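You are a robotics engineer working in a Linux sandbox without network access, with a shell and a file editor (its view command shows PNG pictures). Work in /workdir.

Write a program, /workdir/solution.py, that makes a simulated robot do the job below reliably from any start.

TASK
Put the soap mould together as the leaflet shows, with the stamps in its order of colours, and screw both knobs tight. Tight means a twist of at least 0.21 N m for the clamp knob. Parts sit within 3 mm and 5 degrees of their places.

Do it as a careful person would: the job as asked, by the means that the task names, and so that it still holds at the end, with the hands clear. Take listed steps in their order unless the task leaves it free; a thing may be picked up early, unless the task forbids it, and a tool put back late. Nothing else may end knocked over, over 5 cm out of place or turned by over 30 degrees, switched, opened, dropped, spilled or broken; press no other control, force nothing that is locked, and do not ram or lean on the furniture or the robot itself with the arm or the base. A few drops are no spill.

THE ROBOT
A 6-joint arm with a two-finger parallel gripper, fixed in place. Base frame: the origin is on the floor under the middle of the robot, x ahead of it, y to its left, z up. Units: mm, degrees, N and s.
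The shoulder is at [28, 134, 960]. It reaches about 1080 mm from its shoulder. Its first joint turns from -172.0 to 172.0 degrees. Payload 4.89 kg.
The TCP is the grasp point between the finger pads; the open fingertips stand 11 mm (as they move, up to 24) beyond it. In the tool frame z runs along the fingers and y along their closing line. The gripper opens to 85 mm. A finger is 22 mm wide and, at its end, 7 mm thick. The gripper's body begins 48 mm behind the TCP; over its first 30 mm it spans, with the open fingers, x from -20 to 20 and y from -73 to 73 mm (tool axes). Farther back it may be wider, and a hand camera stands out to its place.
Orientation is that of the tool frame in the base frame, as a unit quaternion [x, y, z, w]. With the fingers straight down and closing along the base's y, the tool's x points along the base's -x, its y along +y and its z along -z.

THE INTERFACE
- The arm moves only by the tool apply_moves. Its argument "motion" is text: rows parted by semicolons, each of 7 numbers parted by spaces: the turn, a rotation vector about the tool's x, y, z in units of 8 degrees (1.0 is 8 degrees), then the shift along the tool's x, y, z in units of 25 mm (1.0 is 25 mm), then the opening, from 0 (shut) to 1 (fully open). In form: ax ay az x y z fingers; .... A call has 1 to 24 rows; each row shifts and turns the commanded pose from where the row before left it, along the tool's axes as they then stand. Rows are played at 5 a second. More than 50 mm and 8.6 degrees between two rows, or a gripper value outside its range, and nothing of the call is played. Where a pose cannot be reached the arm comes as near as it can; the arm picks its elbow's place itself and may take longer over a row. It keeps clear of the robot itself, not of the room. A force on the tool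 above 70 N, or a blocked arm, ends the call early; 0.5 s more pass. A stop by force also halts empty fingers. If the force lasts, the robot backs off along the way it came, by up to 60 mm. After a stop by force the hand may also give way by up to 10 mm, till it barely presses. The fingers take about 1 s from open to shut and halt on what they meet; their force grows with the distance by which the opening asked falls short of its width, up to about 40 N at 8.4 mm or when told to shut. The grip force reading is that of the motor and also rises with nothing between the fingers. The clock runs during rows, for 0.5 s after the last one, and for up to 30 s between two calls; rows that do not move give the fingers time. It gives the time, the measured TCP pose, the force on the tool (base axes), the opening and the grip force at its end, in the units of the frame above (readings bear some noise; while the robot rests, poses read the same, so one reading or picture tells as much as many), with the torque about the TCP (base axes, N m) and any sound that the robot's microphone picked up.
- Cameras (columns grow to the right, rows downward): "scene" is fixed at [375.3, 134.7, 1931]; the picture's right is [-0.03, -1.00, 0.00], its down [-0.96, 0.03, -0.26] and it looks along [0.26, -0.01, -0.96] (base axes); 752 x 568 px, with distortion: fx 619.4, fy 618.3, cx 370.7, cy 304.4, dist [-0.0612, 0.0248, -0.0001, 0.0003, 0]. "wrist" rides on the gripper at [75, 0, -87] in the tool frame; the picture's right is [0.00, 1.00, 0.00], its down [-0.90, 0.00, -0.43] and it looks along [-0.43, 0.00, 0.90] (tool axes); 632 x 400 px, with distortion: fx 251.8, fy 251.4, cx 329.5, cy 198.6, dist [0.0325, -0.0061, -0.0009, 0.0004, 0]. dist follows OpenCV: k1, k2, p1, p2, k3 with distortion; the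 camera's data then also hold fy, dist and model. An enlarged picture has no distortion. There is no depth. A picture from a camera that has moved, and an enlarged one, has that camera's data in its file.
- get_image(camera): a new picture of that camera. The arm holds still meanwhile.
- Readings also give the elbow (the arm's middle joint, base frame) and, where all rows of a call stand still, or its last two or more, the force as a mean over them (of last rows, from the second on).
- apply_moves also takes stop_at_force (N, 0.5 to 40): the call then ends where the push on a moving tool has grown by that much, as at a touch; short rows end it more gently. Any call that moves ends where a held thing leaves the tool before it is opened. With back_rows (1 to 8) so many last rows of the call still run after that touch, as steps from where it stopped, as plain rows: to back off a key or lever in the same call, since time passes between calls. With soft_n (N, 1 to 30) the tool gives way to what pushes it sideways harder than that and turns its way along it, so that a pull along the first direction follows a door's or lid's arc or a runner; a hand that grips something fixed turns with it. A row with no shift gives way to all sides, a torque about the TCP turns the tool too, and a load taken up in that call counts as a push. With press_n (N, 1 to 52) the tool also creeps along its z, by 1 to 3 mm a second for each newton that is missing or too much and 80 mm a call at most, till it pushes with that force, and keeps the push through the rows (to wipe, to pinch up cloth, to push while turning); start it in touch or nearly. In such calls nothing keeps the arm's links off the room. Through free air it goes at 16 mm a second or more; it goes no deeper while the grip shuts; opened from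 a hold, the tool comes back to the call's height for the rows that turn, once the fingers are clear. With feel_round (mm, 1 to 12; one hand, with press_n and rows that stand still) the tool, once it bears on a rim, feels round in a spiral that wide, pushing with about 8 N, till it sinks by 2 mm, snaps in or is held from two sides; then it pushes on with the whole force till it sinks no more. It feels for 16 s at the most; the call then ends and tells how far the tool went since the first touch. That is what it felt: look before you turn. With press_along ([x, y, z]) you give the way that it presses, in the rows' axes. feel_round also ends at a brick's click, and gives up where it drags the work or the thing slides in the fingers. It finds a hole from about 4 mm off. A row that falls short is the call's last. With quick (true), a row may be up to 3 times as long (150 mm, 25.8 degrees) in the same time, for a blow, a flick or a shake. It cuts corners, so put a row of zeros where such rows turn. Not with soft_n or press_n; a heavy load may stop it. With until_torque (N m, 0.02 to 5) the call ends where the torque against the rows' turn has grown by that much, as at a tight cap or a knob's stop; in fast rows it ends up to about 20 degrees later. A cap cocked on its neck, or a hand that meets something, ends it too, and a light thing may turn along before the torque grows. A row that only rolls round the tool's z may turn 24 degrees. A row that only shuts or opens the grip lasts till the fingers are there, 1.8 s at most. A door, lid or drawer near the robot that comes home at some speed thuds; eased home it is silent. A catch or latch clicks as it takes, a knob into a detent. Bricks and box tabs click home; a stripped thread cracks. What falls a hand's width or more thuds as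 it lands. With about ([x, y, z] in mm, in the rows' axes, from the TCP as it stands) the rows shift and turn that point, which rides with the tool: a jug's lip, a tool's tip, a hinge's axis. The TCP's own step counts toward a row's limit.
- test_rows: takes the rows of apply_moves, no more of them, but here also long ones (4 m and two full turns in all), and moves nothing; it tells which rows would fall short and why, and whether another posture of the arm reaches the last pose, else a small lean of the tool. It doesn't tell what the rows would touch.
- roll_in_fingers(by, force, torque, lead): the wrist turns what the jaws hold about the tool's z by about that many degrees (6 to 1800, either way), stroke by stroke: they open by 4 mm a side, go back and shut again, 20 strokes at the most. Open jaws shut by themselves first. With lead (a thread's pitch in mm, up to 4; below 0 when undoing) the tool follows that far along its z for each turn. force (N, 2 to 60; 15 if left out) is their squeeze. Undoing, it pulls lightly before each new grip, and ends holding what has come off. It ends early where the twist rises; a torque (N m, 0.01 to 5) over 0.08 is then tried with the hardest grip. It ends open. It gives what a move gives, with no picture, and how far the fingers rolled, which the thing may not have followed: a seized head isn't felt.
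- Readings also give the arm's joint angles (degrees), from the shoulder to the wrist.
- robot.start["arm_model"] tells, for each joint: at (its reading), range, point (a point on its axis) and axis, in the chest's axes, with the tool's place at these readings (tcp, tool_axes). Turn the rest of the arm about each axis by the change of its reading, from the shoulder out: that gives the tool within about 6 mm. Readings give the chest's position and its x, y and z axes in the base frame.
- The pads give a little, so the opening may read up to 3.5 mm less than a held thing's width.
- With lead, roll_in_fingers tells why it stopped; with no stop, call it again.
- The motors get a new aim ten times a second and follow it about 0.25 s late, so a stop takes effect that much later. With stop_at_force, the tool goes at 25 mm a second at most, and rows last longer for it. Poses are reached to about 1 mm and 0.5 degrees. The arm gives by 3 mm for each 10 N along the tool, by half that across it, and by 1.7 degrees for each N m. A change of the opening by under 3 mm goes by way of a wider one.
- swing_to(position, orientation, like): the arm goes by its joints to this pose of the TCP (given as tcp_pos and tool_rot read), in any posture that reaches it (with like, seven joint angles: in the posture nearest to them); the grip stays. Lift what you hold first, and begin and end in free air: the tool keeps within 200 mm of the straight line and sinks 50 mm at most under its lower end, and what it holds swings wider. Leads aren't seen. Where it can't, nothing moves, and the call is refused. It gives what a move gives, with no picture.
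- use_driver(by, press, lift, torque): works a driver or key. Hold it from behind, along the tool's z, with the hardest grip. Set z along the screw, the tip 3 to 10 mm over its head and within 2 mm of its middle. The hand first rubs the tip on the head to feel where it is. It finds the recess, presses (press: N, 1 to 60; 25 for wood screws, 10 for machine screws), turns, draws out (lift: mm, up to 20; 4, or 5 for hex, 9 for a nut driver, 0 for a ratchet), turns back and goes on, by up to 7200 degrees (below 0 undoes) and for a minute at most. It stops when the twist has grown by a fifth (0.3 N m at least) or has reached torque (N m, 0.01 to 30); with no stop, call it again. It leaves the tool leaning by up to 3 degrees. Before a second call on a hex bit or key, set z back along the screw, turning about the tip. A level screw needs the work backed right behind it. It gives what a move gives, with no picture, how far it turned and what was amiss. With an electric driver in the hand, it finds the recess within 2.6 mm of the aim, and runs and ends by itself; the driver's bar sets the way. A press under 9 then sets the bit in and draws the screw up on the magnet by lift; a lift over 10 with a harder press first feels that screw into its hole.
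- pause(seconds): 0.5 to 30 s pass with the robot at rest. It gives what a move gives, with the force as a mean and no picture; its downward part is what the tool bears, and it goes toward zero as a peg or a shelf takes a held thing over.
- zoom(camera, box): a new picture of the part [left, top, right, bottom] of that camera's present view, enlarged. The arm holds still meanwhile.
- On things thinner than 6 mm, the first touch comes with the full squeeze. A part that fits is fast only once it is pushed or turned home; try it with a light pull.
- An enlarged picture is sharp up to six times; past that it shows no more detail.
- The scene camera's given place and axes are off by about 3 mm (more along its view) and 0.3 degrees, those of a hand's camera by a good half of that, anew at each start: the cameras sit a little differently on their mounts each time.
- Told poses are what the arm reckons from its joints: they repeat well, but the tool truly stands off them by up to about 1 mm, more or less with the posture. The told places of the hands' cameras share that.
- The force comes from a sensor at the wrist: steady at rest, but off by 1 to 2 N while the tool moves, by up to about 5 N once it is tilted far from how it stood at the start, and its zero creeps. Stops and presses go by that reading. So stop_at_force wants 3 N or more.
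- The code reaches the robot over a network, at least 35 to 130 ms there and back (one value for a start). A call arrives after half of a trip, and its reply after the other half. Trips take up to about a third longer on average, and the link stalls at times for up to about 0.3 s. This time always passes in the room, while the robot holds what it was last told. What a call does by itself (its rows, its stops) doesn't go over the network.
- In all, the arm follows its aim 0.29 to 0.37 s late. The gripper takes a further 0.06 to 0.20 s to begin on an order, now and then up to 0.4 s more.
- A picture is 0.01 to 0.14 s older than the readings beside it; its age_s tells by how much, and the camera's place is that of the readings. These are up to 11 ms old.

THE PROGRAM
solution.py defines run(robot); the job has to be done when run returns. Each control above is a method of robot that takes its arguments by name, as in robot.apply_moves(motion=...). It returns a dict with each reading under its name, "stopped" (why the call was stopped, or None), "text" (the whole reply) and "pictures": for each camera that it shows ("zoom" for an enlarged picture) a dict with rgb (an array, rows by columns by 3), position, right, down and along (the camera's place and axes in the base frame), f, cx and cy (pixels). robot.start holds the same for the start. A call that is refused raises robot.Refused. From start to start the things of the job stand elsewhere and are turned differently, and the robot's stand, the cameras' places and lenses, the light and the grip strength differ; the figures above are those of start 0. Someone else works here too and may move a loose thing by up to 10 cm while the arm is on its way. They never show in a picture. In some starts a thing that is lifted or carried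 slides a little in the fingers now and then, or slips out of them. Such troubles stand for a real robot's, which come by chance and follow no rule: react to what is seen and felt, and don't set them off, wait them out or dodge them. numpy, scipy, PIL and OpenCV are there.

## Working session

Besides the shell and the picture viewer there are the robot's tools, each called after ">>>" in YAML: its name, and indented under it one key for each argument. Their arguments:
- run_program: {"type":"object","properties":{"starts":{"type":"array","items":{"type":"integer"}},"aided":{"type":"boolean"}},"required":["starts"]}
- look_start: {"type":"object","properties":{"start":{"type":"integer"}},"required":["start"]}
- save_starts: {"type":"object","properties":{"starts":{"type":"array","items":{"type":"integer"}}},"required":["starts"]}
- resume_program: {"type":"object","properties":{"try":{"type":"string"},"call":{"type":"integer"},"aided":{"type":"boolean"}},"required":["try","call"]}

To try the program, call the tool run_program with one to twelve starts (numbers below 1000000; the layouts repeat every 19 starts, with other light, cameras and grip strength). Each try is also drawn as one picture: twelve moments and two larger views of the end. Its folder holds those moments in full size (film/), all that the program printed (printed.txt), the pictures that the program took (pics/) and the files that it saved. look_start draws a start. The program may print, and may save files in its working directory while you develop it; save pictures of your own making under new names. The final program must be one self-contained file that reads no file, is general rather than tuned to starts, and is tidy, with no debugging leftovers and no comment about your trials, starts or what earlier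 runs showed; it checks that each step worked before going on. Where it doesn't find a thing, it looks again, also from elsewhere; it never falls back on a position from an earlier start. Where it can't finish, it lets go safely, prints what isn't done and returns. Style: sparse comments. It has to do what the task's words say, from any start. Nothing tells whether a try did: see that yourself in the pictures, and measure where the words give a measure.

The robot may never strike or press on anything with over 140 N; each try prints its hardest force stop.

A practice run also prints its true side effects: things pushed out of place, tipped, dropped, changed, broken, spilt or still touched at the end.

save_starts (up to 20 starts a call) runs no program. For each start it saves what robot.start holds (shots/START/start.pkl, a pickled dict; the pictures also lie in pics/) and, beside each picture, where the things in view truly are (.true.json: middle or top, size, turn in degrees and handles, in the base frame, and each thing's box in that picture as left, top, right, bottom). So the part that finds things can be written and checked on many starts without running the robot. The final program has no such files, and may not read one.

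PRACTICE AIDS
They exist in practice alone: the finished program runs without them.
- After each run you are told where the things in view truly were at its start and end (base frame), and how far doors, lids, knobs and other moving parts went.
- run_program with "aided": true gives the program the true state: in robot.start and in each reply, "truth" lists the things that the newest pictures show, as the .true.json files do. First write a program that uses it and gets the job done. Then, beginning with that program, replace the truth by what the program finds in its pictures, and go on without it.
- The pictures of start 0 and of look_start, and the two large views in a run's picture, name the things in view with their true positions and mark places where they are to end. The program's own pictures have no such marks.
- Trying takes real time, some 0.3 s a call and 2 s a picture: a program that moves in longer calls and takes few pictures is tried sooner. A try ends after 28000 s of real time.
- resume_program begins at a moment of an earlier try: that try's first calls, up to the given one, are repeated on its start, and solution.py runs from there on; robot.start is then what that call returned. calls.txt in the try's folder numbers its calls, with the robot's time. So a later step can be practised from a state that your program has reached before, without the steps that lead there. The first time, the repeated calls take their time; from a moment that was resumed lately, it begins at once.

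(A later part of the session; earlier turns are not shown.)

```bash
cd /workdir; cat src/d_vision.py src/e_bench.py
```

```text
# ---------------------------------------------------------------- pictures and edge fitting

class View:
    """An enlarged picture from the hand's camera."""

    def __init__(self, picture, eye, opening):
        self.eye, self.opening, self.rgb = eye, opening, picture["rgb"]
        axes = np.array([picture["right"], picture["down"], picture["along"]], float).T
        self.told = pose(Rotation.from_matrix(axes).as_matrix(), picture["position"])
        self.f, self.centre = picture["f"], np.array([picture["cx"], picture["cy"]])
        self.levels = {}

    @property
    def mount(self):
        """Where the camera would be if it sat just as it should on the hand."""
        return pose(self.eye.bias[:3, :3].T @ self.told[:3, :3], self.told[:3, 3] - self.eye.bias[:3, 3])

    @property
    def T(self):
        return self.mount @ self.eye.error

    @property
    def tool(self):
        return self.mount @ inv(CAMERA)

    def level(self, n):
        if n not in self.levels:
            self.levels[n] = cv2.pyrDown(self.level(n - 1)) if n else self.rgb
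        return self.levels[n]

    def project(self, points):
        local = carry(inv(self.T), points)
        return local[..., :2] / np.maximum(local[..., 2:], 1) * self.f + self.centre

    def ray(self, pixel):
        return self.T[:3, :3] @ np.r_[(np.asarray(pixel) - self.centre) / self.f, 1]

    def frames(self, pixels, border=4):
        return ((pixels > border) & (pixels < np.array(self.rgb.shape[1::-1]) - 1 - border)).all(-1)

    def shows(self, points, solids=(), grow=1.0):
        """Which points lie in the picture with neither the fingers nor the solids before them."""
        seen = self.frames(self.project(points))
        eye, tool = self.T[:3, 3], self.tool
        for solid in [part.moved(tool) for part in finger_solids(self.opening)] + list(solids):
            if seen.any():
                seen[seen] = ~solid.hides(eye, points[seen], grow)
        return seen

    def free(self):
        """A mask of the pixels that the fingers leave free."""
        mask = np.pad(np.ones(np.array(self.rgb.shape[:2]) - 2, np.uint8), 1)
        for solid in finger_solids(self.opening)[1:]:
            if solid.T[2, 3] > -70:
                outline = self.project(carry(self.tool, solid.skin(200)))
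                hull = cv2.convexHull(np.clip(outline, -9000, 9000).astype(np.int32))
                cv2.fillConvexPoly(mask, hull, 0)
                cv2.polylines(mask, [hull], True, 0, int(self.f / 40))
        return mask

    def colours(self, points):
        pixels = self.project(points).astype(np.float32)
        grid = pixels.reshape(len(pixels), -1, 2)
        found = cv2.remap(self.rgb, grid[..., 0], grid[..., 1], cv2.INTER_LINEAR)
        return found.reshape(*pixels.shape[:-1], 3).astype(float)


class Eye:
    """The hand's camera. bias is how its told pose differs from the tool's readings, in the base's axes;
    error is how far it truly sits from its seat on the hand."""

    def __init__(self, robot, arm):
        self.robot, self.arm = robot, arm
        self.lens = robot.start["pictures"]["wrist"]
        self.size = np.array(self.lens["rgb"].shape[1::-1], float)
        self.error, self.bias, self.biases = np.eye(4), np.eye(4), []

    def zoom(self, middle, times):
        half = self.size / times / 2
        middle = np.clip(middle, half, self.size - half)
        reply = self.robot.zoom(camera="wrist", box=[float(v) for v in (*middle - half, *middle + half)])
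        view = View(reply["pictures"]["zoom"], self, self.arm.width)
        mount = self.arm.T @ CAMERA
        self.biases.append(np.r_[(view.told - mount)[:3, 3], mount[:3, :3] @ gap(mount, view.told)[3:]])
        self.bias = twist(np.median(self.biases[:200], axis=0))
        return view

    def pixels(self, tool, points):
        local = carry(inv(tool @ CAMERA @ self.error), points)
        flat = local[..., :2] / np.maximum(local[..., 2:], 1)
        spread = (flat ** 2).sum(-1, keepdims=True)
        k1, k2 = self.lens["dist"][:2]
        warp = 1 + k1 * np.minimum(spread, 2.5) + k2 * np.minimum(spread, 2.5) ** 2
        return flat * warp * self.lens["f"] + (self.lens["cx"], self.lens["cy"])

    def shoot(self, points, least=2.5, most=6.0):
        """As few pictures as hold the points, each enlarged at least so many times."""
        pixels = self.pixels(self.arm.T, points)
        pixels = pixels[((pixels > 0) & (pixels < self.size)).all(1)]
        if not len(pixels):
            return []
        low, high = pixels.min(0) - 7, pixels.max(0) + 7
        counts = np.ceil((high - low) / self.size * least).astype(int)
        cell = (high - low) / counts
        times = min(most, (self.size / cell).min())
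        middles = [low + cell * (np.array(index) + 0.5) for index in np.ndindex(*counts)]
        return [self.zoom(m, times) for m in middles if (np.abs(pixels - m) < cell / 2).all(1).any()]

    def panorama(self):
        return [self.zoom(self.size * (u, v), 2.4) for v in (0.21, 0.6) for u in (0.3, 0.7)]


class Trace:
    """The edges of a shape that one view shows, and the picture's contrast across them."""
    STEP = 0.5

    def __init__(self, shape, T, view, solids, lengthwise):
        self.view = view
        self.faint = (0.3, 0.7) if shape.disc else (0, 0.5)  # the strengths that count for nothing and in full
        eye = carry(inv(T), view.T[:3, 3])
        sight = unit(eye - shape.edges[:, :3])
        facing = np.maximum((sight * shape.edges[:, 6:9]).sum(1), (sight * shape.edges[:, 9:]).sum(1))
        keep = (facing > 0.07) & (np.abs((sight * shape.edges[:, 3:6]).sum(1)) < 0.93)
        if not lengthwise:
            keep &= np.abs(shape.edges[:, 3]) < 0.9
        if not shape.disc:
            keep &= ~shape.solid.hides(eye, shape.edges[:, :3], -0.4)
        keep[keep] = view.shows(carry(T, shape.edges[keep, :3]), solids, 0.8)
        self.edges, self.line = shape.edges[keep], shape.line[keep]

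    def scan(self, T, reach):
        view = self.view
        points = carry(T, self.edges[:, :3])
        self.origin = view.project(points)
        along = unit(view.project(points + self.edges[:, 3:6] @ T[:3, :3].T) - self.origin)
        self.across = along[:, ::-1] * (1, -1)
        self.scale = view.f / np.median(carry(inv(view.T), points)[:, 2])
        self.reach = max(2.0, reach * self.scale)
        level = int(np.clip(np.ceil(np.log2(self.reach / 14)), 0, 3))
        self.grain = 2 ** level
        count = int((self.reach / self.grain + 3) / self.STEP)
        steps = np.arange(-count, count + 1) * self.STEP
        self.offsets = steps * self.grain
        line = (self.origin / self.grain)[:, None] + steps[:, None] * self.across[:, None]
        profile = 0
        for aside in (-1.2, 0, 1.2):
            grid = (line + aside * along[:, None]).astype(np.float32)
            profile = profile + cv2.remap(view.level(level), grid[..., 0], grid[..., 1], cv2.INTER_CUBIC,
                                          borderMode=cv2.BORDER_REPLICATE) / np.float32(3)
        slope = ndimage.gaussian_filter1d(profile, 0.75 / self.STEP, axis=1, order=1) / self.STEP
        light = ndimage.uniform_filter1d(profile.mean(2), 9, axis=1)
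        self.contrast = np.linalg.norm(slope, axis=2) / (light + 40)
        self.strength = self.contrast ** 2 / (self.contrast ** 2 + 0.03 ** 2)

    def match(self):
        """For each sample the offset of the likeliest edge, and its strength."""
        c = self.contrast
        peak = np.zeros(c.shape, bool)
        peak[:, 1:-1] = (c[:, 1:-1] >= c[:, :-2]) & (c[:, 1:-1] > c[:, 2:])
        merit = peak * self.strength * c ** 0.3 * np.exp(-(self.offsets / self.reach) ** 2)
        best = np.clip(merit.argmax(1), 1, c.shape[1] - 2)
        rows = np.arange(len(best))
        before, at, after = c[rows, best - 1], c[rows, best], c[rows, best + 1]
        fine = np.clip((before - after) / (2 * (before - 2 * at + after) - 1e-9), -1, 1)
        return self.offsets[best] + fine * self.STEP * self.grain, self.strength[rows, best] * peak[rows, best]

    def slopes(self, T):
        """Pixels across each edge for a step of the part (six numbers) and of the camera (six more)."""
        to_camera = inv(self.view.T) @ T
        local = carry(to_camera, self.edges[:, :3])
        sideways = -(self.across * local[:, :2]).sum(1) / local[:, 2]
        push = np.c_[self.across, sideways] * self.view.f / local[:, 2:]
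        own = push @ to_camera[:3, :3]
        return np.hstack([own, np.radians(np.cross(self.edges[:, :3], own)), -push, -np.radians(np.cross(local, push))])


def traces_of(shape, T, views, solids, lengthwise=True):
    near = [s for s in solids if s.distance(T[:3, 3]) < shape.size.max() / 2 + 120
            and s.top > T[2, 3] - shape.size.min() / 2 + 2]
    traces = [Trace(shape, T, view, near, lengthwise) for view in views
              if view.frames(view.project(carry(T, shape.edges[::7, :3]))).any()]
    return [trace for trace in traces if len(trace.edges) > (5 if lengthwise else 1)]


def slide(traces, T, moves, reach):
    """Of some small steps of the part, the one that lays most of its edges on contrast."""
    total = np.zeros(len(moves))
    for trace in traces:
        trace.scan(T, reach)
        index = np.rint((trace.slopes(T)[:, :6] @ moves.T - trace.offsets[0]) / (trace.STEP * trace.grain))
        inside = (index >= 0) & (index < len(trace.offsets))
        merit = trace.strength * np.minimum(trace.contrast / 0.15, 1) ** 0.5
        found = np.take_along_axis(merit, np.where(inside, index, 0).astype(int), 1) * inside
        total += (found / np.sqrt(np.bincount(trace.line)[trace.line])[:, None]).sum(0)
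    return moves[np.argmax(total - 1e-3 * np.linalg.norm(moves, axis=1))]


def tally(traces, T, strict=False):
    """How much edge the pictures bear out, and how much is in sight; short edges count for more than their length."""
    found = total = 0.0
    for trace in traces:
        trace.scan(T, 0.8)
        offset, strength = trace.match()
        miss = np.abs(offset) / np.hypot(1.2, 0.5 * trace.scale)
        hits = np.interp(strength, trace.faint, (0, 1)) * (1 / (1 + 6 * miss ** 2) if strict else miss < 1)
        weights = 1 / np.sqrt(np.bincount(trace.line)[trace.line])
        found, total = found + hits @ weights, total + weights.sum()
    return found, total


def fit(shape, T, views, solids=(), slack=(3, 3, 1, 1, 1, 2), search=0.0, reaches=(2, 1.2, 0.7, 0.5), eye=None):
    """Lays a shape's edges on those in the views. Gives its pose and the share of them that is borne out.

    slack is how far the pose may be from T, along and round its own axes; search is the radius of a first
    search over the table; with eye, that camera's error is fitted too.
    """
    traces = traces_of(shape, T, views, solids)
    if not traces:
        return T, 0.0
    if search:
        span = np.linspace(-search, search, 2 * int(min(search / 0.6, 12)) + 1)
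        moves = np.array([(x, y, 0) for x in span for y in span]) @ T[:3, :3]
        T = T @ twist(slide(traces, T, np.hstack([moves, 0 * moves]), 1.3 * search))
        traces = traces_of(shape, T, views, solids) or traces
    guess, count = T, 12 if eye else 6
    stiffness = 1 / np.r_[slack, 2, 2, 2, 0.3, 0.3, 0.3][:count] ** 2
    for reach in reaches:
        slopes, offsets, weights, widths = [], [], [], []
        for trace in traces:
            trace.scan(T, reach)
            offset, strength = trace.match()
            noise = np.hypot(0.5 * trace.grain, 0.12 * trace.scale)
            slopes.append(trace.slopes(T)[:, :count] / noise)
            offsets.append(offset / noise)
            weights.append(strength ** 2 / np.sqrt(np.bincount(trace.line)[trace.line]))
            widths.append(np.full(len(offset), max(1.0, 0.25 * trace.reach / noise)))
        slopes, offsets, weights, widths = map(np.concatenate, (slopes, offsets, weights, widths))
        drift = np.r_[gap(guess, T), gap(np.eye(4), eye.error) if eye else []]
        step = np.zeros(count)
        for loosen in (3, 2, 1.4, 1, 1):
            trust = weights / (1 + ((offsets - slopes @ step) / (widths * loosen)) ** 2) ** 2
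            step = np.linalg.solve(slopes.T @ (slopes * trust[:, None]) + np.diag(stiffness),
                                   slopes.T @ (trust * offsets) - stiffness * drift)
        T = T @ twist(step[:6])
        if eye:
            eye.error = eye.error @ twist(step[6:])
    found, total = tally(traces, T)
    return T, (found + 1.5) / (total + 3)


# ---------------------------------------------------------------- the bench and the ways across it

class Part:
    def __init__(self, shape, T):
        self.shape, self.T = shape, T
        self.fitted, self.tight, self.failures = False, False, 0
        self.missed = []  # tool poses in which it could not be taken

    @property
    def solid(self):
        return self.shape.solid.moved(self.T)


def floor_at(point):
    """The height of what lies under a point of the mould's frame."""
    if abs(point[0]) < BASE.size[0] / 2 and abs(point[1]) < BASE.size[1] / 2:
        return 0.0
    return MAT if MAT_X[0] < point[0] < MAT_X[1] and MAT_Y[0] < point[1] < MAT_Y[1] else TABLE


class Bench:
    """What is known to stand within reach."""

    def __init__(self, arm):
        self.arm = arm
        self.mould = self.frame = self.table = self.leaflet = self.held = self.hold = None
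        self.fixed = [block((300, 1400), (-900, 1100), (0, BENCH_HEIGHT + 100))]
        self.parts, self.gone = [], []
        self.trail = []  # the last poses that the tool went to

    def set_mould(self, T):
        """Until parts are listed, the table's place is told by the mould's."""
        self.mould = T
        self.frame = shift(*T[:3, 3]) @ turn(Z, bearing(T[:3, 0]))
        self.table = self.table if self.parts else self.frame
        table, *walls = (solid.moved(self.table) for solid in surroundings())
        self.fixed = [table] + [solid.moved(self.frame) for solid in fixtures()] + walls
        self.fixed.append(self.leaflet or LEAFLET_ROOM.moved(self.frame))

    def set_leaflet(self, T):
        self.fixed[-1] = self.leaflet = block((-214, 214), (-155, 152), (-130, 3)).moved(T)

    def local(self, points):
        return carry(inv(self.frame), points)

    def missing(self, shape):
        return KIT[shape] - sum(part.shape is shape for part in self.parts)

    def fitted(self, shape):
        return any(part.shape is shape and part.fitted for part in self.parts)

    def forget(self, part):
        self.parts.remove(part)
        self.gone.append(part)

    def solids(self, *without):
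        return self.fixed + [part.solid for part in self.parts if part not in without and part is not self.held]

    def room(self, T, obstacles, opening, load=None):
        """How much room the hand, its load and the arm have with the tool at T."""
        posture = self.arm.posture(T)
        if posture is None or abs(posture[0]) > ROLL_LIMIT:
            return -np.inf
        groups = hand_balls(round(opening)) + ((load,) if load else ())
        least = 30.0
        for points, radii in groups:
            least = min(least, obstacles.room(carry(T, points), radii))
            if least < -3:
                return least
        return min(least, obstacles.room(posture[1], posture[2] + 12))

    def route(self, goal, start=None):
        """The corners of the lowest clear way to the goal, if there is one."""
        arm, obstacles = self.arm, Obstacles(self.solids())
        opening = max(arm.width, arm.opening)
        load = loose_load = None
        if self.held:
            points = carry(self.hold, self.held.shape.solid.skin(6))
            load, loose_load = (points, 0.0), (points, 0.12 * np.linalg.norm(points, axis=1))

        def clear(A, B, margin):
            return all(self.room(T, obstacles, opening, loose_load if margin > 8 else load) > margin
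                       for T in arm.between(A, B, 14))

        def corner(T, rise, pull):
            if pull is None:  # a load is carried over the table rather than over its edge
                return shift(np.clip(TABLE_X[0] + 110 - self.local(T[:3, 3])[0], 0, rise), 0, rise) @ T
            return shift(*rise * (Z + pull * unit((arm.origin - T[:3, 3]) * (1, 1, 0)))) @ T

        start = arm.aim if start is None else start
        tight = [min(self.room(T, obstacles, opening, load), 8) - 1.5 for T in (start, goal)]
        low = max(start[2, 3], goal[2, 3])
        if min(tight) > 6 and clear(start, goal, 20):
            return [goal]
        for pull, detour in [(None, False)] * bool(self.held) + [(0, False), (0.7, False), (0, True), (0.7, True)]:
            for lift in (0, 12, 25, 40, 60, 85, 120, 170, 230):
                corners = [corner(T, low + lift - T[2, 3], pull) for T in (start, goal)]
                if detour:
                    corners.insert(1, downward((550, 180, low + lift), 190))
                if (all(clear(A, B, 11) for A, B in zip(corners, corners[1:]))
                        and clear(start, corners[0], tight[0]) and clear(corners[-1], goal, tight[1])):
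                    return corners + [goal]
        return None

    def go(self, goal, rest=1):
        arm, corners = self.arm, self.route(goal)
        if not corners and self.room(arm.T, Obstacles(self.solids()), arm.width) < 12:
            inward = unit((arm.origin - arm.T[:3, 3]) * (1, 1, 0))
            escapes = [shift(*40 * (Z + share * inward)) @ arm.T for share in (0, 1, -1)]
            arm.move(next(filter(arm.reaches, escapes), escapes[0]), stride=10, stop_at_force=15, rest=1)
            corners = self.route(goal)
        for via in self.trail:
            if not corners and self.room(via, Obstacles(self.solids()), arm.width) > 18:
                legs = self.route(via), self.route(goal, via)
                corners = all(legs) and legs[0] + legs[1]
        if not corners:
            raise Trouble("there is no clear way for the hand")
        self.trail = [goal] + self.trail[:5]
        if not arm.travel(*corners, rest=rest):
            raise Trouble("the move ended early: %s" % (arm.reply["stopped"] or "out of reach"))

    def vantages(self, target, distance, lean, around, above=12.0):
        """Clear tool poses from which the camera sees the target at this distance and lean from upright.

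        around is the side that it looks from, 0 being the robot's; above is the sight line's angle to the fingers.
        """
        obstacles = Obstacles(self.solids())
        toward = bearing(self.arm.origin - target) % 360
        wanted = (turn(Z, toward + around) @ turn(Y, lean))[:3, 2]
        spare = (turn(Z, toward) @ turn(Y, 55))[:3, 2]
        for share, stretch, heading in itertools.product(np.linspace(0, 1, 11), (1, 1.25), (0, -35, 35)):
            away = unit(wanted + share * (spare - wanted))
            T = downward((0, 0, 0), toward + heading)
            T = swing((T @ turn(Y, -above))[:3, 2], -away) @ T
            T = shift(*(target + stretch * distance * away - carry(T, CAMERA[:3, 3]))) @ T
            if self.room(T, obstacles, self.arm.opening) > 18:
                yield T
```

```bash
cd /workdir; cat src/f_find.py
```

```text
# ---------------------------------------------------------------- finding things

class Mosaic:
    """The pictures from one place, laid out on a level plane; rows run along its x, columns along its y."""

    def __init__(self, views, frame, xs, ys, grain=1.0):
        self.plane = frame @ shift(xs[0], ys[0]) @ np.diag([grain, grain, 1, 1])
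        size = int((ys[1] - ys[0]) / grain), int((xs[1] - xs[0]) / grain)
        total, weight = np.zeros(size[::-1] + (3,), np.float32), np.zeros(size[::-1], np.float32)
        for view in views:
            plane = inv(view.T) @ self.plane
            lens = np.array([[view.f, 0, view.centre[0]], [0, view.f, view.centre[1]], [0, 0, 1]])
            warp = functools.partial(cv2.warpPerspective, M=lens @ plane[:3, [1, 0, 3]], dsize=size,
                                     flags=cv2.INTER_LINEAR | cv2.WARP_INVERSE_MAP)
            ahead = np.add.outer(plane[2, 0] * np.arange(size[1]), plane[2, 1] * np.arange(size[0])) + plane[2, 3] > 0
            share = warp(cv2.distanceTransform(view.free(), cv2.DIST_L1, 3)) * ahead
            blur = max(0.1, 0.4 * grain * view.f / abs(carry(inv(frame), view.T[:3, 3])[2]))
            total += warp(cv2.GaussianBlur(view.rgb, (0, 0), blur)) * share[..., None]
            weight += share
        self.valid = weight > 1
        self.rgb = np.rint(total / np.maximum(weight, 1e-3)[..., None]).astype(np.uint8)

    def place(self, pixel):
        return carry(self.plane, (*pixel, 0))

    def edge_field(self):
        """Each pixel's edge as a vector at twice its normal's angle, at most 1 long."""
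        logs = np.log(self.rgb + np.float32(25))
        down, across = (cv2.Scharr(logs, cv2.CV_32F, dx, 1 - dx, scale=1 / 32) for dx in (0, 1))
        field = np.dstack([(down ** 2 - across ** 2).sum(2), 2 * (down * across).sum(2)])
        inside = cv2.erode(self.valid.astype(np.uint8), np.ones((3, 3)))
        return field * (inside / (np.linalg.norm(field, axis=2) + 0.06 ** 2))[..., None]


def hsv(rgb):
    """Hue in degrees, saturation and value."""
    rgb = np.asarray(rgb, np.float32)
    return np.moveaxis(cv2.cvtColor(rgb.reshape(-1, 1, 3) + 1, cv2.COLOR_RGB2HSV).reshape(rgb.shape), -1, 0)


def patches(mask, least):
    """The pixels of each connected patch."""
    labels, _ = ndimage.label(cv2.morphologyEx(mask.astype(np.uint8), cv2.MORPH_OPEN, np.ones((3, 3))))
    found = [np.argwhere(labels[box] == n + 1) + (box[0].start, box[1].start)
             for n, box in enumerate(ndimage.find_objects(labels))]
    return [pixels for pixels in found if len(pixels) >= least]


def find_base(views):
    """The base's pose, by its red mark."""
    mosaic = Mosaic(views, shift(z=BENCH_HEIGHT - TABLE), (250, 1100), (-450, 900))
    hue, saturation, _ = hsv(mosaic.rgb)
    for pixels in patches(mosaic.valid & (np.abs((hue + 182) % 360 - 180) < 16) & (saturation > 0.35), 500):
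        middle = pixels.mean(0)
        spread, axes = np.linalg.eigh(np.cov(pixels.T))
        width, length = np.sqrt(12 * spread)
        if width < 16 and 100 < length < 135:
            place = mosaic.place(middle)
            T = shift(*place) @ turn(Z, bearing(axes[:, 0] * np.sign(axes[:, 0] @ place[:2]))) @ shift(x=93)
            T, backing = fit(BASE, T, views, slack=(6, 6, 6, 0.3, 0.3, 2), search=8, reaches=(5, 3, 2, 1))
            if backing > 0.5:
                return T
    return None


def find_leaflet(view, frame):
    """The leaflet's pose, by its pale margin against the table."""
    logs = np.log(view.rgb + np.float32(10))
    pale = cv2.GaussianBlur(logs[..., 2] - logs[..., 0], (0, 0), 1.5)
    rim, outward = [], []
    for x in np.linspace(-200, 200, 16):
        rim, outward = rim + [(x, -148.5, 0)], outward + [-Y]
    for y, side in itertools.product(np.linspace(-140, 20, 10), (-1, 1)):
        rim, outward = rim + [(210 * side, y, 0)], outward + [side * X]
    places = np.array([(x, y, 0) for x in range(100, 300, 4) for y in range(-140, 140, 4)], float)
    best = -np.inf, None
    for yaw in np.arange(-24, 24, 1.5):
        lead = 0
        for step in (-10, 8):
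            points = carry(leaflet_pose(0, 0, yaw), np.add(rim, step * np.array(outward))) + places[:, None]
            pixels = view.project(carry(frame, points)).astype(np.float32)
            lead = lead - np.sign(step) * cv2.remap(pale, pixels[..., 0], pixels[..., 1], cv2.INTER_LINEAR,
                                                    borderMode=cv2.BORDER_REPLICATE).mean(1)
        if lead.max() > best[0]:
            best = lead.max(), frame @ leaflet_pose(*places[lead.argmax(), :2], yaw)
    T, backing = fit(LEAFLET, best[1], [view], slack=(6, 6, 6, 1, 2, 2), reaches=(7, 4, 2.5, 1.5))
    return T if backing > 0.5 else None


def read_plan(view, leaflet):
    """The paper's colour, and the stamps' colours peg by peg, from the panel that shows the mould from above."""
    xs, ys = np.arange(10, 195, 0.5), np.arange(-62, -140, -0.5)
    panel = view.colours(carry(leaflet, np.stack(np.broadcast_arrays(xs, ys[:, None], 0), -1)))
    white = np.percentile(panel, 80, axis=(0, 1))
    hue, saturation, value = hsv(panel / white * 200)
    found = patches(ndimage.binary_fill_holes((saturation > 0.3) & (value > 25)), 8000)
    if len(found) != 1:
        return None
    low, high = np.percentile(found[0], [0.5, 99.5], axis=0)
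    red = found[0][(np.abs((hue + 182) % 360 - 180) < 12)[tuple(found[0].T)] & (saturation > 0.55)[tuple(found[0].T)]]
    if len(red) < 100:
        return None
    way = np.sign(np.median(red[:, 0]) - (low + high)[0] / 2)
    hues = []
    for peg in PEGS:
        row, column = np.rint((low + high) / 2 - way * (high - low) * peg / BASE.size[:2]).astype(int)
        hues.append(hsv(np.mean(panel[row - 5:row + 6, column - 5:column + 6] / white * 200, axis=(0, 1)))[0])
    order = [min(HUES, key=lambda colour: abs((h - HUES[colour] + 180) % 360 - 180)) for h in hues]
    return (white, order) if all(order.count(colour) == KIT[STAMPS[colour]] for colour in HUES) else None


def looks_like(materials, rgb):
    hue, saturation, value = hsv(rgb)
    return np.any([((hue - h0) % 360 <= h1 - h0) & (s0 <= saturation) & (saturation <= s1) & (v0 <= value) & (value <= v1)
                   for (h0, h1), (s0, s1), (v0, v1) in map(MATERIALS.get, materials.split())], axis=0)


class Layer:
    """The table as the pictures from several places show it at one height: what lies at that height agrees."""
    GRAIN = 1.5

    def __init__(self, stations, frame, xs, ys, white):
        self.frame = frame
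        self.mosaics = [Mosaic(views, frame, xs, ys, self.GRAIN) for views in stations]
        self.count = np.maximum(sum(mosaic.valid.astype(np.float32) for mosaic in self.mosaics), 1)
        self.edges = sum(mosaic.edge_field() for mosaic in self.mosaics) / self.count[..., None]
        self.white = white

    def share(self, material):
        return sum(looks_like(material, m.rgb * (200 / self.white)) * m.valid / self.count for m in self.mosaics)

    def lines(self):
        """The middles and directions of the straight edges."""
        ends = [cv2.createLineSegmentDetector().detect(m.rgb[..., 0].copy())[0] for m in self.mosaics]
        ends = np.vstack([np.zeros((0, 4))] + [e.reshape(-1, 4) for e in ends if e is not None])[:, ::-1]
        lines = []
        for a, b in sorted(ends.reshape(-1, 2, 2), key=lambda ab: -np.linalg.norm(ab[0] - ab[1])):
            if np.linalg.norm(b - a) * self.GRAIN > 35 and not any(
                    np.linalg.norm((a + b) / 2 - middle) < 40 and np.abs(np.array([a - middle, b - middle]) @ across).max() < 1.2
                    for middle, _, across in lines):
                along = unit(b - a)
                lines.append(((a + b) / 2, along, np.array([-along[1], along[0]])))
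        return lines

    def discs(self, shape):
        """Scores and places of round patches of the shape's colour."""
        radius = np.hypot(*np.mgrid[-20:21, -20:21]) * self.GRAIN / (shape.size[0] / 2)
        core, rim = (radius > 0.4) & (radius < 0.9), (radius > 1.3) & (radius < 1.7)
        score = cv2.filter2D(self.share(shape.material), -1, core / core.sum() - rim / rim.sum())
        peaks = np.argwhere((score > 0.25) & (score == ndimage.maximum_filter(score, 21)))
        return [(score[tuple(peak)], shift(*self.mosaics[0].place(peak))) for peak in peaks]

    def rectangles(self, material, length, width):
        """Scores and poses of level rectangles of this size and colour."""
        long, short = round(length / self.GRAIN), round(width / self.GRAIN)
        maps = np.dstack([self.edges, self.share(material)]).astype(np.float32)
        size = np.array([long + 50, short + 6])
        found = []
        for middle, along, across in self.lines:
            origin = middle - size[0] * along - size[1] * across
            strip = cv2.warpAffine(maps, np.c_[across, along, origin][::-1], 2 * size[::-1],
                                   flags=cv2.INTER_LINEAR | cv2.WARP_INVERSE_MAP)
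            crosswise = strip[..., :2] @ (along[0] ** 2 - along[1] ** 2, 2 * along[0] * along[1])
            flanks = np.maximum(cv2.blur(-crosswise, (1, long)), 0)
            heads = np.maximum(cv2.blur(crosswise, (short, 2)), 0) + 0.1
            colour = cv2.blur(strip[..., 2], (max(short - 2, 1), long))
            score = np.minimum(colour / 0.6, 1) * np.cbrt(
                np.roll(flanks, short // 2, 1) * np.roll(flanks, short // 2 - short, 1)
                * np.sqrt(np.roll(heads, long // 2, 0) * np.roll(heads, long // 2 - long, 0)))
            score = score[long // 2:-long // 2, short // 2:-short // 2]
            peak = np.unravel_index(score.argmax(), score.shape)
            if score[peak] > 0.25:
                place = self.mosaics[0].place(origin + (peak[0] + long // 2) * along + (peak[1] + short // 2) * across)
                found.append((score[peak], pose((self.frame @ turn(Z, bearing(along)))[:3, :3], place)))
        return found


def upward(T):
    """Which of a part's axes is nearest to upright."""
    return int(np.abs(T[2, :3]).argmax())


def colour_match(shape, T, views, solids, white):
    """The share of the part's upper face that has its colour."""
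    up = upward(T)
    grid = np.array(list(itertools.product((-0.8, -0.45, 0.45, 0.8), repeat=3))) * shape.size / 2
    if shape.disc and up != 2:
        T, up = T @ turn(Z, bearing(T[2, :2])), 0
    if shape.disc:
        grid *= 0.8 if up == 2 else 0.4
    grid[:, up] = np.sign(T[2, up]) * shape.size[up] / 2
    points = carry(T, grid)
    near = [solid for solid in solids if solid.distance(T[:3, 3]) < shape.size.max() / 2 + 120]
    seen = [points[view.shows(points, near, -0.5)] for view in views]
    colours = [view.colours(some) for view, some in zip(views, seen) if len(some)]
    return looks_like(shape.material, np.vstack(colours) * (200 / white)).mean() if colours else 0.5


def rest_poses(shape, T, solids):
    """The ways that a part could lie at about T, level or leaning on what is under it."""
    obstacles, up = Obstacles(solids), upward(T)
    level = pose((swing(T[:3, up] * np.sign(T[2, up]), Z) @ T)[:3, :3], T[:3, 3])
    foot = shape.solid.skin(max(2.5, shape.size.max() / 60)) @ level[:3, :3].T
    foot = foot[foot[:, 2] < foot[:, 2].min() + 0.01] * (1, 1, 0)
    found = []
    for nudge in (0 * X, 5 * X, -5 * X, 5 * Y, -5 * Y):
        heights = obstacles.ground(T[:3, 3] + nudge + foot + (shape.size[up] / 2 + 8) * Z)
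        plane = optimize.linprog([0, 0, 1], -foot - Z, -heights, bounds=(None, None)).x
        if plane is not None:
            normal = unit(np.r_[-plane[:2], 1])
            rest = pose((swing(Z, normal) @ level)[:3, :3], (*T[:2, 3], plane[2] + shape.size[up] / 2 / normal[2]))
            if abs(rest[2, 3] - T[2, 3]) < 11 and all(np.any(np.array(apart(rest, old)) > (2, 2.5)) for old in found):
                found.append(rest)
    return found


class Sighting:
    """Some views of one part."""

    def __init__(self, shape, views, solids, white):
        self.shape, self.views, self.solids, self.white = shape, views, solids, white

    def fit(self, T, slack, reaches=(1.8, 1.2, 0.7, 0.5), search=0.0, by_colour=True):
        """The pose near T that fits best, and how sure it is by edges and colour."""
        T, backing = fit(self.shape, T, self.views, self.solids, slack, search, reaches)
        if by_colour and self.shape is not KNOB:  # a knob's top mirrors the light
            backing *= min(1, 0.3 + colour_match(self.shape, T, self.views, self.solids, self.white) / 0.8)
        return T, backing

    def best(self, fits):
        return max(fits, key=lambda found: found[1] + 0.06 * self.shape.disc * found[0][2, 2])

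    def cross_edges(self, T):
        return tally(traces_of(self.shape, T, self.views, self.solids, lengthwise=False), T)

    def slots_shown(self, T):
        """How well the edges across a board bear this pose out: they alone tell where its slots are."""
        found, total = self.cross_edges(T)
        return found - total / 2

    def held(self, hold):
        """How a part that sat like this sits in the fingers now, and how sure that is.

        It may have sunk, shifted and pivoted between the pads; of two poses that look alike, the nearer is believed.
        """
        shape, tool, across = self.shape, self.views[0].tool, np.abs(hold[1, :3]) > 0.7
        down = tool[:3, :3] @ unit(tool[2, :3] * (-1, 0, -1))
        level, pads = np.cross(down, tool[:3, 1]), carry(tool, 16 * Z)
        loose = 6 if shape.disc else 1

        def refit(guess, give, spin, reaches=(1.5, 1, 0.6, 0.5)):
            slack = np.r_[np.where(across, 0.5, give), np.where(across, spin, 0.5)]
            return fit(shape, guess, self.views, self.solids, slack, 0, reaches)

        def merit(guess):
            way, turned = carry(guess @ inv(T), pads) - pads, apart(guess, T)[1] / loose
            sunk = np.interp(way @ down, (-3, 0, 1, 6), (2, 0.2, 0, 1))
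            doubt = min(0.3 * (way @ level) ** 2, 4.8 / loose) + sunk + min(0.3 * turned, 1)
            return tally(traces, guess, strict=True)[0] - doubt

        T, _ = refit(tool @ hold, 0.1, 0.1, (2.5, 1.5, 0.8, 0.5))
        traces = traces_of(shape, T, self.views, self.solids)
        pivots = [about(pads, turn(tool[:3, 1], pitch * min(loose, 2.5))) for pitch in np.arange(-13.5, 14, 1.5)]
        asides = [shift(*aside * level) for aside in np.arange(-9, 9.1, 1.5) if abs(aside) > 2]
        guesses = []
        for steps, count in ((pivots, 10), (asides, 3)):
            poses = [shift(*drop * down) @ step @ T for drop in np.arange(-3, 16, 1.5) for step in steps]
            guesses += sorted(poses, key=merit)[-count:]
        unmoved = refit(T, 0.5, 0.3 * loose)
        slid = max((refit(guess, 1.5, 1.5 * loose, (2.5, 1.5, 0.8, 0.5)) for guess in guesses),
                   key=lambda found: merit(found[0]))
        clear = merit(slid[0]) > merit(unmoved[0]) + 0.6 and shape.stray(slid[0], T) > 2.2
        T, sureness = slid if clear else unmoved
        return inv(tool) @ T, sureness

    def wrong_way_up(self, T):
        """A stamp's top bears a pattern; its underside is plain, with a dark hole."""
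        span, votes = np.arange(-14, 14.1, 0.25), 0
        radius = np.hypot(span[:, None], span)
        band = (radius > 7.5) & (radius < 13)
        for view in self.views:
            facing = unit(carry(inv(T), view.T[:3, 3]))[2]
            face = carry(T, np.stack(np.broadcast_arrays(span[:, None], span, 5.25 * np.sign(facing)), -1))
            light = np.log(view.colours(face).max(2) + 10)
            relief = np.abs(ndimage.gaussian_filter(light, 1.2) - ndimage.gaussian_filter(light, 6))
            plain = np.percentile(relief[band], 90) < 0.04 and np.median(light[band]) - np.median(light[radius < 2.5]) > 0.1
            votes += facing * abs(facing) * (-1 if plain else 1)
        return bool(votes < 0)

    def locate(self, guesses, search):
        slack = (4, 4, 3, 6, 6, 10) if self.shape.disc else (4, 4, 3, 3, 3, 3)
        return self.best(self.fit(guess, slack, reaches, radius) for guess in guesses
                         for radius, reaches in ((0, (1.8, 1.2, 0.7)), (search, (3, 2, 1.2, 0.7))))

    def other_stances(self, T):
        """A disc at about T, lying flat and standing on its rim."""
        ground = Obstacles(self.solids).ground(T[None, :3, 3] + 10 * Z)[0]
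        foot = shift(*T[:2, 3], ground)
        return [raised(foot, self.shape.size[2] / 2)] + [
            raised(foot, self.shape.size[0] / 2) @ turn(Z, yaw) @ turn(Y, 90) for yaw in range(0, 180, 20)]

    def recognise(self, T, search):
        """Like fit, for a part that lies loose and may be tilted or either way up."""
        shape = self.shape
        found = self.locate([T] + rest_poses(shape, T, self.solids), search)
        if shape.disc and found[1] < 0.8:
            found = self.best([found, self.locate(self.other_stances(T), 10)])
        spins = [turn(Z, yaw) for yaw in ((0, 15, 30) if shape is KNOB else (0,))]
        fits = [self.fit(found[0] @ flip @ spin, (2, 2, 2, 2, 2, 8)) for flip in (np.eye(4), shape.flip) for spin in spins]
        if shape is KNOB:
            T, sureness = self.best(fits)
        elif shape.disc:
            T, sureness = fits[self.wrong_way_up(found[0])]
        else:
            T, sureness = max(fits, key=lambda found: found[1] + self.slots_shown(found[0]) / 50)
        resting = [self.fit(guess, (1, 1, 0.5, 0.5, 0.5, 2)) for guess in rest_poses(shape, T, self.solids)]
        T, sureness = max([(T, sureness - 0.03)] + resting, key=lambda found: found[1])
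        return T, sureness - self.doubt(T)

    def doubt(self, T):
        """It speaks against a pose if it hangs in the air, or if only a board's long edges bear it out."""
        afloat = Obstacles(self.solids).room(carry(T, self.shape.solid.skin(6)))
        found, total = self.cross_edges(T)
        share = 1 if self.shape.disc else (found + 2) / (total + 2)
        return np.interp(afloat, (3, 25), (0, 0.25)) + np.interp(share, (0.5, 0.75), (0.12, 0))


def take_stock(stations, bench, xs, ys, white, heights):
    """Adds to the bench's list the missing parts that lie on this stretch of the table, at one of these heights."""
    views = sum(stations, [])
    layer = functools.lru_cache(6)(lambda z: Layer(stations, bench.frame @ shift(z=z), xs, ys, white))

    def explained(shape, point):
        """The share of the sight lines through a point that meet a listed part of this shape."""
        eyes = np.array([view.T[:3, 3] for view in views if view.frames(view.project(point))] or [point + 400 * Z])
        hits = [part.solid.hides(eyes, 2 * point - eyes, 3) for part in bench.parts if part.shape is shape]
        return np.any(hits, axis=0).mean()

    def hints(shape):
        if shape.disc:
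            return [(score - explained(shape, T[:3, 3]), T)
                    for z in {15 * round((z + 6) / 15) for z in heights} for score, T in layer(z).discs(shape)]
        return [(score, T @ shift(z=-shape.size[up] / 2) @ turn(X, 90 * (2 - up)))
                for up in (2, 1) for z in {5 * round((z + shape.size[up]) / 5) for z in heights}
                for score, T in layer(z).rectangles(shape.material, shape.size[0], shape.size[3 - up])]

    def taken(shape, T):
        core = carry(T, np.outer(np.linspace(-0.3, 0.3, 9), X) * shape.size)
        inside = [part.solid.distance(core) < shape.size.min() / 2 for part in bench.parts]
        inside += [bench.leaflet.distance(core) < 6, BASE.solid.distance(bench.local(core)) < 0]
        x, y, z = bench.local(T[:3, 3])
        return (np.any(inside, axis=0).mean() > 0.5 or x < TABLE_X[0] - 6 or abs(y) > TABLE_Y[1] - 10 or z < TABLE - 10
                or sum(part.shape is shape and apart(part.T, T)[0] < 12 for part in bench.gone) > 1)

    def add(shape, T):
        if bench.missing(shape) and not taken(shape, T):
            bench.parts.append(Part(shape, T))

    for shape in sorted(KIT, key=lambda shape: -shape.size[0]):
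        tried, found, tries = [], [], 16 if shape is KNOB else 2 + 2 * bench.missing(shape)
        sighting = Sighting(shape, views, bench.solids(), white)
        for score, T in sorted(hints(shape) if bench.missing(shape) else [], key=lambda hint: -hint[0]):
            fresh = all(apart(T, old)[0] > 12 for old in tried) and not taken(shape, T)
            if fresh and len(tried) < tries and bench.missing(shape):
                tried.append(T)
                T, sureness = sighting.recognise(T, 4)
                if shape.disc and sureness > 0.8:
                    add(shape, T)
                elif sureness > 0.5 * shape.disc:
                    found.append((score + sureness, T))
        for merit, T in sorted(found, key=lambda pair: -pair[0]):
            if merit > 1.05:
                add(shape, T)
```

```bash
cd /workdir; cat src/g_plan.py
```

```text
# ---------------------------------------------------------------- grips and moves

APPROACH, ELBOW_ROOM = 32.0, 50.0
DEPTHS = {SIDE: 18, END: 16, LONG: 16, SHORT: 16, KNOB: 15}
SCOOP_DEPTH, SCOOP_PLAY, OVERHANG = 14.0, 18.0, 14.0
OVERHANG_SPOTS = (480, 450, 520, 560, 380, 300, 220, 140, -480)
ASIDE = {END: 27, LONG: 28, SHORT: 16}  # off the middle, to keep clear of the studs and the crossings


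class Grip:
    """hold is the part's pose in the tool's frame; play is how much wider than the part the fingers open.

    A fitting grip may put the part in its place. For a shallow one the fingertips feel their way down to the mat.
    A scooping one reaches under a flat board by its bite and raises it to the slope given as scoop.
    """

    def __init__(self, hold, width, play, cost=0.0, fitting=True, shallow=False, scoop=0, bite=0.0):
        self.hold, self.width, self.play, self.cost = hold, width, play, cost
        self.fitting, self.shallow, self.scoop, self.bite = fitting, shallow, scoop, bite


def hold_of(shape, closing, entry, offset, depth, pitch=0):
    """The hold with the fingertips this deep on a part; closing and entry are along the part's axes."""
    width, thickness = np.abs([closing, entry]) @ shape.size
    lean = np.radians(pitch)
    tips = offset + 11 * np.cos(lean) * np.clip(pitch / 45, -1, 1), 0, depth - thickness / 2 - 11 * abs(np.sin(lean))
    axes = np.array([np.cross(closing, entry), closing, entry]).T
    return inv(pose(axes, 0) @ shift(*tips) @ turn(Y, pitch) @ shift(z=-tip_length(width)))


@functools.lru_cache(None)
def grips_of(shape):
    aside = ASIDE.get(shape, 0)
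    steepest = 0 if shape is KNOB else 30 if shape.disc else 15
    ways = [(Y, sign * Z, DEPTHS.get(shape, 9.5)) for sign in (-1, 1)]
    offsets = [0]
    if not shape.disc:
        ways += [(Z, sign * Y, 11 if shape.thin else min(shape.size[1] - 1.8, 16)) for sign in (-1, 1)]
        ways += [(-closing, entry, depth) for closing, entry, depth in ways]
        offsets = {0} | {sign * (aside + more) for sign in (-1, 1) for more in (0, 18, 36)}
    grips = []
    for (closing, entry, depth), offset, pitch, share in itertools.product(
            ways, offsets, (0, 14, -14, 28, -28, 37, -37, 45, -45, 53, -53), (1, 0.8) + (0.5,) * (shape is KNOB)):
        width, thickness = np.abs([closing, entry]) @ shape.size
        fitting = bool(entry[2] < 0 and abs(pitch) <= steepest and share > 0.5)
        hold = hold_of(shape, closing, entry, offset, share * (depth + 7 * (abs(pitch) > 20 and thickness > 30)), pitch)
        if shape is BAR and closing[2]:  # the pads close on its plate, between the lips
            width, hold = 12, shift(z=tip_length(12) - tip_length(width)) @ hold @ shift(z=-3.75)
        cost = abs(pitch) / 10 + 6 * (1 - share) + abs(abs(offset) - aside * fitting) / (4 if shape is SHORT else 12)
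        cost += (offset > 0) * (2 if shape is SHORT else 0.3)
        for play, dearer in ((14, 0), (7, 2.5)):
            if all((shape.solid.moved(hold).distance(points) - radii).min() > 2
                   for points, radii in hand_balls(round(width + play))[1:]):
                grips.append(Grip(hold, width, play, cost + dearer, fitting))
        if shape.thin and closing[2] and pitch == 0 and share == 1:
            hold = hold_of(shape, closing, entry, offset, thickness)
            grips.append(Grip(hold, width, 7, cost + 15, fitting=False, shallow=True))
    scoops = ((22, 11), (34, 10), (22, 4.5), (34, 4.5), (46, 4.5), (54, 4.5))
    for closing, offset, (slope, bite) in itertools.product((Y, -Y), range(-60, 61, 20), scoops):
        if shape in BOARDS and abs(offset) < shape.size[0] / 5:
            hold, cost = hold_of(shape, closing, -Z, offset, SCOOP_DEPTH), slope / 2 + abs(offset) / 12 + 8 - bite
            grips.append(Grip(hold, shape.size[1], 14, cost, fitting=False, scoop=slope, bite=bite))
    return sorted(grips, key=lambda grip: grip.cost)


def way_in(shape, T, grip):
    """The fingers' opening, and the tool's poses from where it arrives to where it shuts.

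    To scoop, the lower fingertip goes under the board's overhanging edge, raises that, and slides further in.
    """
    if not grip.scoop or upward(T) != 1:
        return grip.width + grip.play, [T @ inv(grip.hold)]
    face, opening = np.sign(T[2, 1]), grip.width + SCOOP_PLAY
    hinge, lip = (shape.size * (0, -face, end) / 2 for end in (-1, 1))
    rising = [T @ about(hinge, turn(X, -face * slope))
              for slope in np.linspace(0, grip.scoop - 90 + angle(T[:3, 2], Z), 8)]
    under, tool = (rising[-1] @ shift(y=face * more) @ inv(grip.hold) for more in (SCOOP_PLAY / 2, 1.5))
    bite = grip.bite / np.cos(np.radians(grip.scoop))
    tip_only = under @ shift(z=bite - tip_length(opening) + carry(grip.hold, lip)[2])
    arc = [shift(*carry(step, lip) - carry(rising[-1], lip)) @ tip_only for step in rising]
    return opening, [raised(arc[0], -4)] + arc + [under, under, tool]


def tipped(place, seat, x, y, z, roll, pitch):
    """A board's pose at its slot's mouth, shifted and tipped over its leading corner by shares of the full angles."""
    corner = place.shape.size * (0.5, 0.5, -0.5)
    tip = turn(Y, pitch * place.tipping[1]) @ turn(X, -roll * place.tipping[0])
    return seat @ shift(x, y, z + place.mouth) @ about(corner, tip)


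class Move:
    """Take the part as it lies at start with this grip, and leave it at end."""

    def __init__(self, cost, start, grip, end, final):
        self.cost, self.start, self.grip, self.end, self.final = cost, start, grip, end, final


class Planner:
    """Finds a way to take a part to its place, putting it down in between where one grip will not do."""

    def __init__(self, bench, part, place, shunned=None):
        self.bench, self.part, self.shape, self.place, self.shunned = bench, part, part.shape, place, shunned
        self.obstacles = Obstacles(bench.solids(part))
        self.seat = functools.lru_cache(None)(self.best_seat)
        self.skews = (0,)  # leans of the pads against a part that is too far off for a square grip

    def crowding(self, T, grip):
        """The cost of taking or leaving the part at T with this grip."""
        bench, (opening, way) = self.bench, way_in(self.shape, T, grip)
        first, last = way[0], way[-1]
        if first[2, 2] > (-0.5 if len(way) == 1 else 0):
            return np.inf
        if not all(map(bench.arm.reaches, (first, raised(last, 50), first @ shift(z=-50)))):
            return np.inf
        needed = -2 if grip.shallow else 1.2
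        if bench.room(first, self.obstacles, opening) < needed or bench.room(last, self.obstacles, grip.width) < needed:
            return np.inf
        least = min(bench.room(first @ shift(z=-back), self.obstacles, opening) for back in (8, 20, APPROACH))
        if least < 1.2:
            return np.inf
        return 0.6 * max(0, 8 - least) + (bench.arm.posture(first)[0] / 130) ** 2 + angle(first[:3, 2], -Z) / 40

    def best_start(self, T, grip):
        if self.shape.disc and self.shape is not KNOB and abs(T[2, 2]) < 0.99:
            T = T @ turn(Z, bearing(T[2, :2]))
        pads = carry(inv(grip.hold), 12 * Z)
        skews = self.skews if T is self.part.T else (0,)
        twins = [twin for twin in self.shape.twins if abs((T @ twin @ inv(grip.hold))[2, 1]) < 0.6 or grip.scoop]
        starts = [(abs(skew) / 3, T @ twin @ about(pads, turn(X, skew))) for twin in twins for skew in skews]
        found = [(cost + self.crowding(start, grip), start) for cost, start in starts
                 if sum(max(apart(start @ inv(grip.hold), tool)) < 10 for tool in self.part.missed) < 2]
        return min(found + [(np.inf, None)], key=lambda pair: pair[0])

    def best_seat(self, grip):
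        place, found = self.place, [(np.inf, None)]
        for twin in self.shape.twins:
            seat = self.bench.mould @ place.T @ twin
            cost = self.crowding(seat, Grip(grip.hold, grip.width, min(grip.play, 10)))
            above = [raised(seat, place.mouth + 40)] + ([tipped(place, seat, -2, -2, -2, 1, 1)] if place.tipping else [])
            if cost < np.inf and all(self.bench.room(T @ inv(grip.hold), self.obstacles, grip.width) > 1.5 for T in above):
                found.append((cost, seat))
        return min(found, key=lambda pair: pair[0])

    def direct(self, T):
        best = Move(np.inf, None, None, None, True)
        for grip in grips_of(self.shape):
            if grip.cost > best.cost - 0.5:
                break
            if grip.fitting:
                cost, start = self.best_start(T, grip)
                if grip.cost + cost < best.cost and grip.cost + cost + self.seat(grip)[0] < best.cost:
                    best = Move(grip.cost + cost + self.seat(grip)[0], start, grip, self.seat(grip)[1], True)
        return best

    def spots(self):
        """Free spots on the mat and the table, the roomiest and handiest first."""
        bench = self.bench
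        grid = np.array([(x, y, 0) for x in range(-200, 200, 30) for y in range(-580, 600, 30)], float)
        grid[:, 2] = [floor_at(point) for point in grid]
        points = carry(bench.frame, grid)
        room = np.min([solid.distance(points) for solid in self.obstacles.solids[2:]], axis=0)
        reach = np.linalg.norm((points - bench.arm.origin)[:, :2], axis=1)
        merit = np.minimum(room, 130) - 0.2 * np.abs(reach - 660) - 0.05 * np.linalg.norm(points - self.part.T[:3, 3], axis=1)
        spots = []
        for index in np.argsort(-merit):
            if room[index] > 30 and all(np.linalg.norm(points[index] - old) > 70 for old in spots):
                spots.append(points[index])
        return spots[:30]

    def others(self, rack=True):
        """All obstacles but the table and the mat, with or without the rack."""
        solids = self.obstacles.solids
        return Obstacles(solids[2:] if rack else solids[2:3] + solids[len(self.bench.fixed):])

    def rests(self, stances):
        """Poses with the part at rest in one of these stances. A thin board stands only in the rack."""
        for T in self.rack_rests(stances) if self.shape.thin else self.free_rests(stances):
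            if self.shunned is None or self.shape.solid.moved(T).distance(self.shunned).min() > ELBOW_ROOM:
                yield T

    def free_rests(self, stances):
        skin, others = self.shape.solid.skin(12), self.others()
        corners = Solid(np.eye(4), self.shape.size / 2 + 8).skin(400)
        for spot, yaw, stance in itertools.product(self.spots, range(0, 360, 45), stances):
            T = shift(*spot) @ turn(Z, yaw) @ shift(z=np.abs(stance[2, :3]) @ self.shape.size / 2) @ stance
            around = self.bench.local(carry(T, corners))
            if (len(set(map(floor_at, around))) == 1 and around[:, 0].min() > TABLE_X[0] + 12
                    and others.room(carry(T, skin)) > 15):
                yield T

    def rack_rests(self, stances):
        skin = self.shape.solid.skin(8)
        for stance, (y, slot), yaw in itertools.product(stances, RACK_SLOTS.items(), (0, 180)):
            up = upward(stance)
            for x in RACK_X if up == 0 else [np.mean(RACK_X)]:
                T = self.bench.frame @ shift(x, y, MAT + self.shape.size[up] / 2) @ turn(Z, yaw) @ stance
                if up != 1 and slot < 6 and self.others(rack=False).room(carry(T, skin)) > 8:
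                    yield T

    def overhanging(self, y):
        """The pose with a board flat on the table, one long edge standing out over the table's front."""
        _, thickness, width = self.shape.size
        middle = TABLE_X[0] + width / 2 - OVERHANG, y, TABLE + thickness / 2
        return self.bench.table @ shift(*middle) @ turn(Z, -90) @ turn(X, 90)

    def overhanging_rests(self):
        for y, twin in itertools.product(OVERHANG_SPOTS, (np.eye(4), turn(Z, 180))):
            if self.others().room(carry(self.overhanging(y), self.shape.solid.skin(12))) > 15:
                yield self.overhanging(y) @ twin

    def parking(self, grip):
        """Where to put down a part that is held in this way."""
        stances = [np.eye(4), turn(X, 90), turn(X, -90), turn(X, 180), turn(Y, 90), turn(Y, -90)]
        for rests, stance in itertools.product((self.rests, self.free_rests), stances):
            if (stance @ inv(grip.hold))[2, 2] < -0.5:
                for T in rests([stance]):
                    if self.crowding(T, grip) < np.inf:
                        return T
        raise Trouble("there is nowhere to put the %s down" % self.shape.name)

    def drag(self):
        """Where shut fingertips should bear on a lying part, and how far to draw it into the open; or None."""
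        shape, T, up = self.shape, self.part.T, upward(self.part.T)
        if shape.size[up] > shape.size.min():
            return None
        top = carry(T, np.sign(T[2, up]) * shape.size / 2 * np.eye(3)[up]) + tip_length(0) * Z
        skin = carry(raised(T, 3), shape.solid.skin(8))
        others = Obstacles([solid for solid in self.obstacles.solids if solid.top > skin[:, 2].min()])
        least, found = min(self.obstacles.room(skin), 2) - 1, []
        for direction, length in itertools.product(range(0, 360, 30), (10, 30, 60, 100)):
            steps = np.linspace(0 * X, length * turn(Z, direction)[:3, 0], length // 5 + 1)
            gain = others.room(skin + steps[-1]) - others.room(skin) - length / 20
            if (gain > 4 and self.bench.local(top + steps[-1])[0] > TABLE_X[0] + 40
                    and all(self.obstacles.room(skin + step) > least for step in steps)):
                found.append((gain, steps))
        for (_, steps), heading in itertools.product(sorted(found, key=lambda pair: -pair[0]), (180, 135, 225, 90, 270)):
            if all(self.bench.room(downward(top + step, heading), self.obstacles, 0) > 1.5 for step in steps):
                return downward(top, heading), steps[-1]
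        return None

    def staged(self, T, stages, choices=8):
        """The best first move of a way that leads through these stages, each a source of resting poses."""
        if not stages:
            return self.direct(T) if self.place else Move(0, None, None, None, True)
        start = functools.lru_cache(None)(lambda grip: self.best_start(T, grip))
        found, dead_ends = [], 0
        for rest in itertools.islice(stages[0](), 96):
            for grip in grips_of(self.shape):
                if (rest @ inv(grip.hold))[2, 2] < -0.5 and start(grip)[0] < np.inf and self.crowding(rest, grip) < np.inf:
                    cost = grip.cost + start(grip)[0] + self.crowding(rest, grip) + self.staged(rest, stages[1:], 1).cost
                    if cost < np.inf:
                        found.append(Move(cost, start(grip)[1], grip, rest, False))
                    dead_ends += cost == np.inf
                    break
            if len(found) >= choices or dead_ends >= 5 * choices:
                break
        return min(found + [Move(np.inf, None, None, None, False)], key=lambda move: move.cost)

    def next_move(self):
        """None if there is no way. Without a place, the move only takes the part out of the way."""
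        T, up = self.part.T, upward(self.part.T)
        upright, on_end, as_it_is = (functools.partial(self.rests, stances) for stances in (
            [np.eye(4)], [turn(Y, 90), turn(Y, -90)], [turn(X, 90 * np.sign(T[2, 1]) if up == 1 else 180)]))
        if max((T @ twin)[2, 2] for twin in self.shape.twins) > 0.6:
            ways = [[], [upright]]
        elif up == 0 or self.shape.disc and up == 1:
            ways = [[upright], [on_end, upright]]
        elif up == 1 and self.shape in BOARDS:
            ways = [[upright], [self.overhanging_rests, upright]] + [[on_end, upright]] * (self.shape is not SIDE)
        else:
            ways = [[on_end, upright], [as_it_is, on_end, upright]]
        ways = ways if self.place else [ways[-1][:1]]
        for self.skews, stages in [((0,), stages) for stages in ways] + [((-18, -10, 10, 18), ways[-1])]:
            move = self.staged(T, stages)
            if move.cost < np.inf:
                return move
        return None
```

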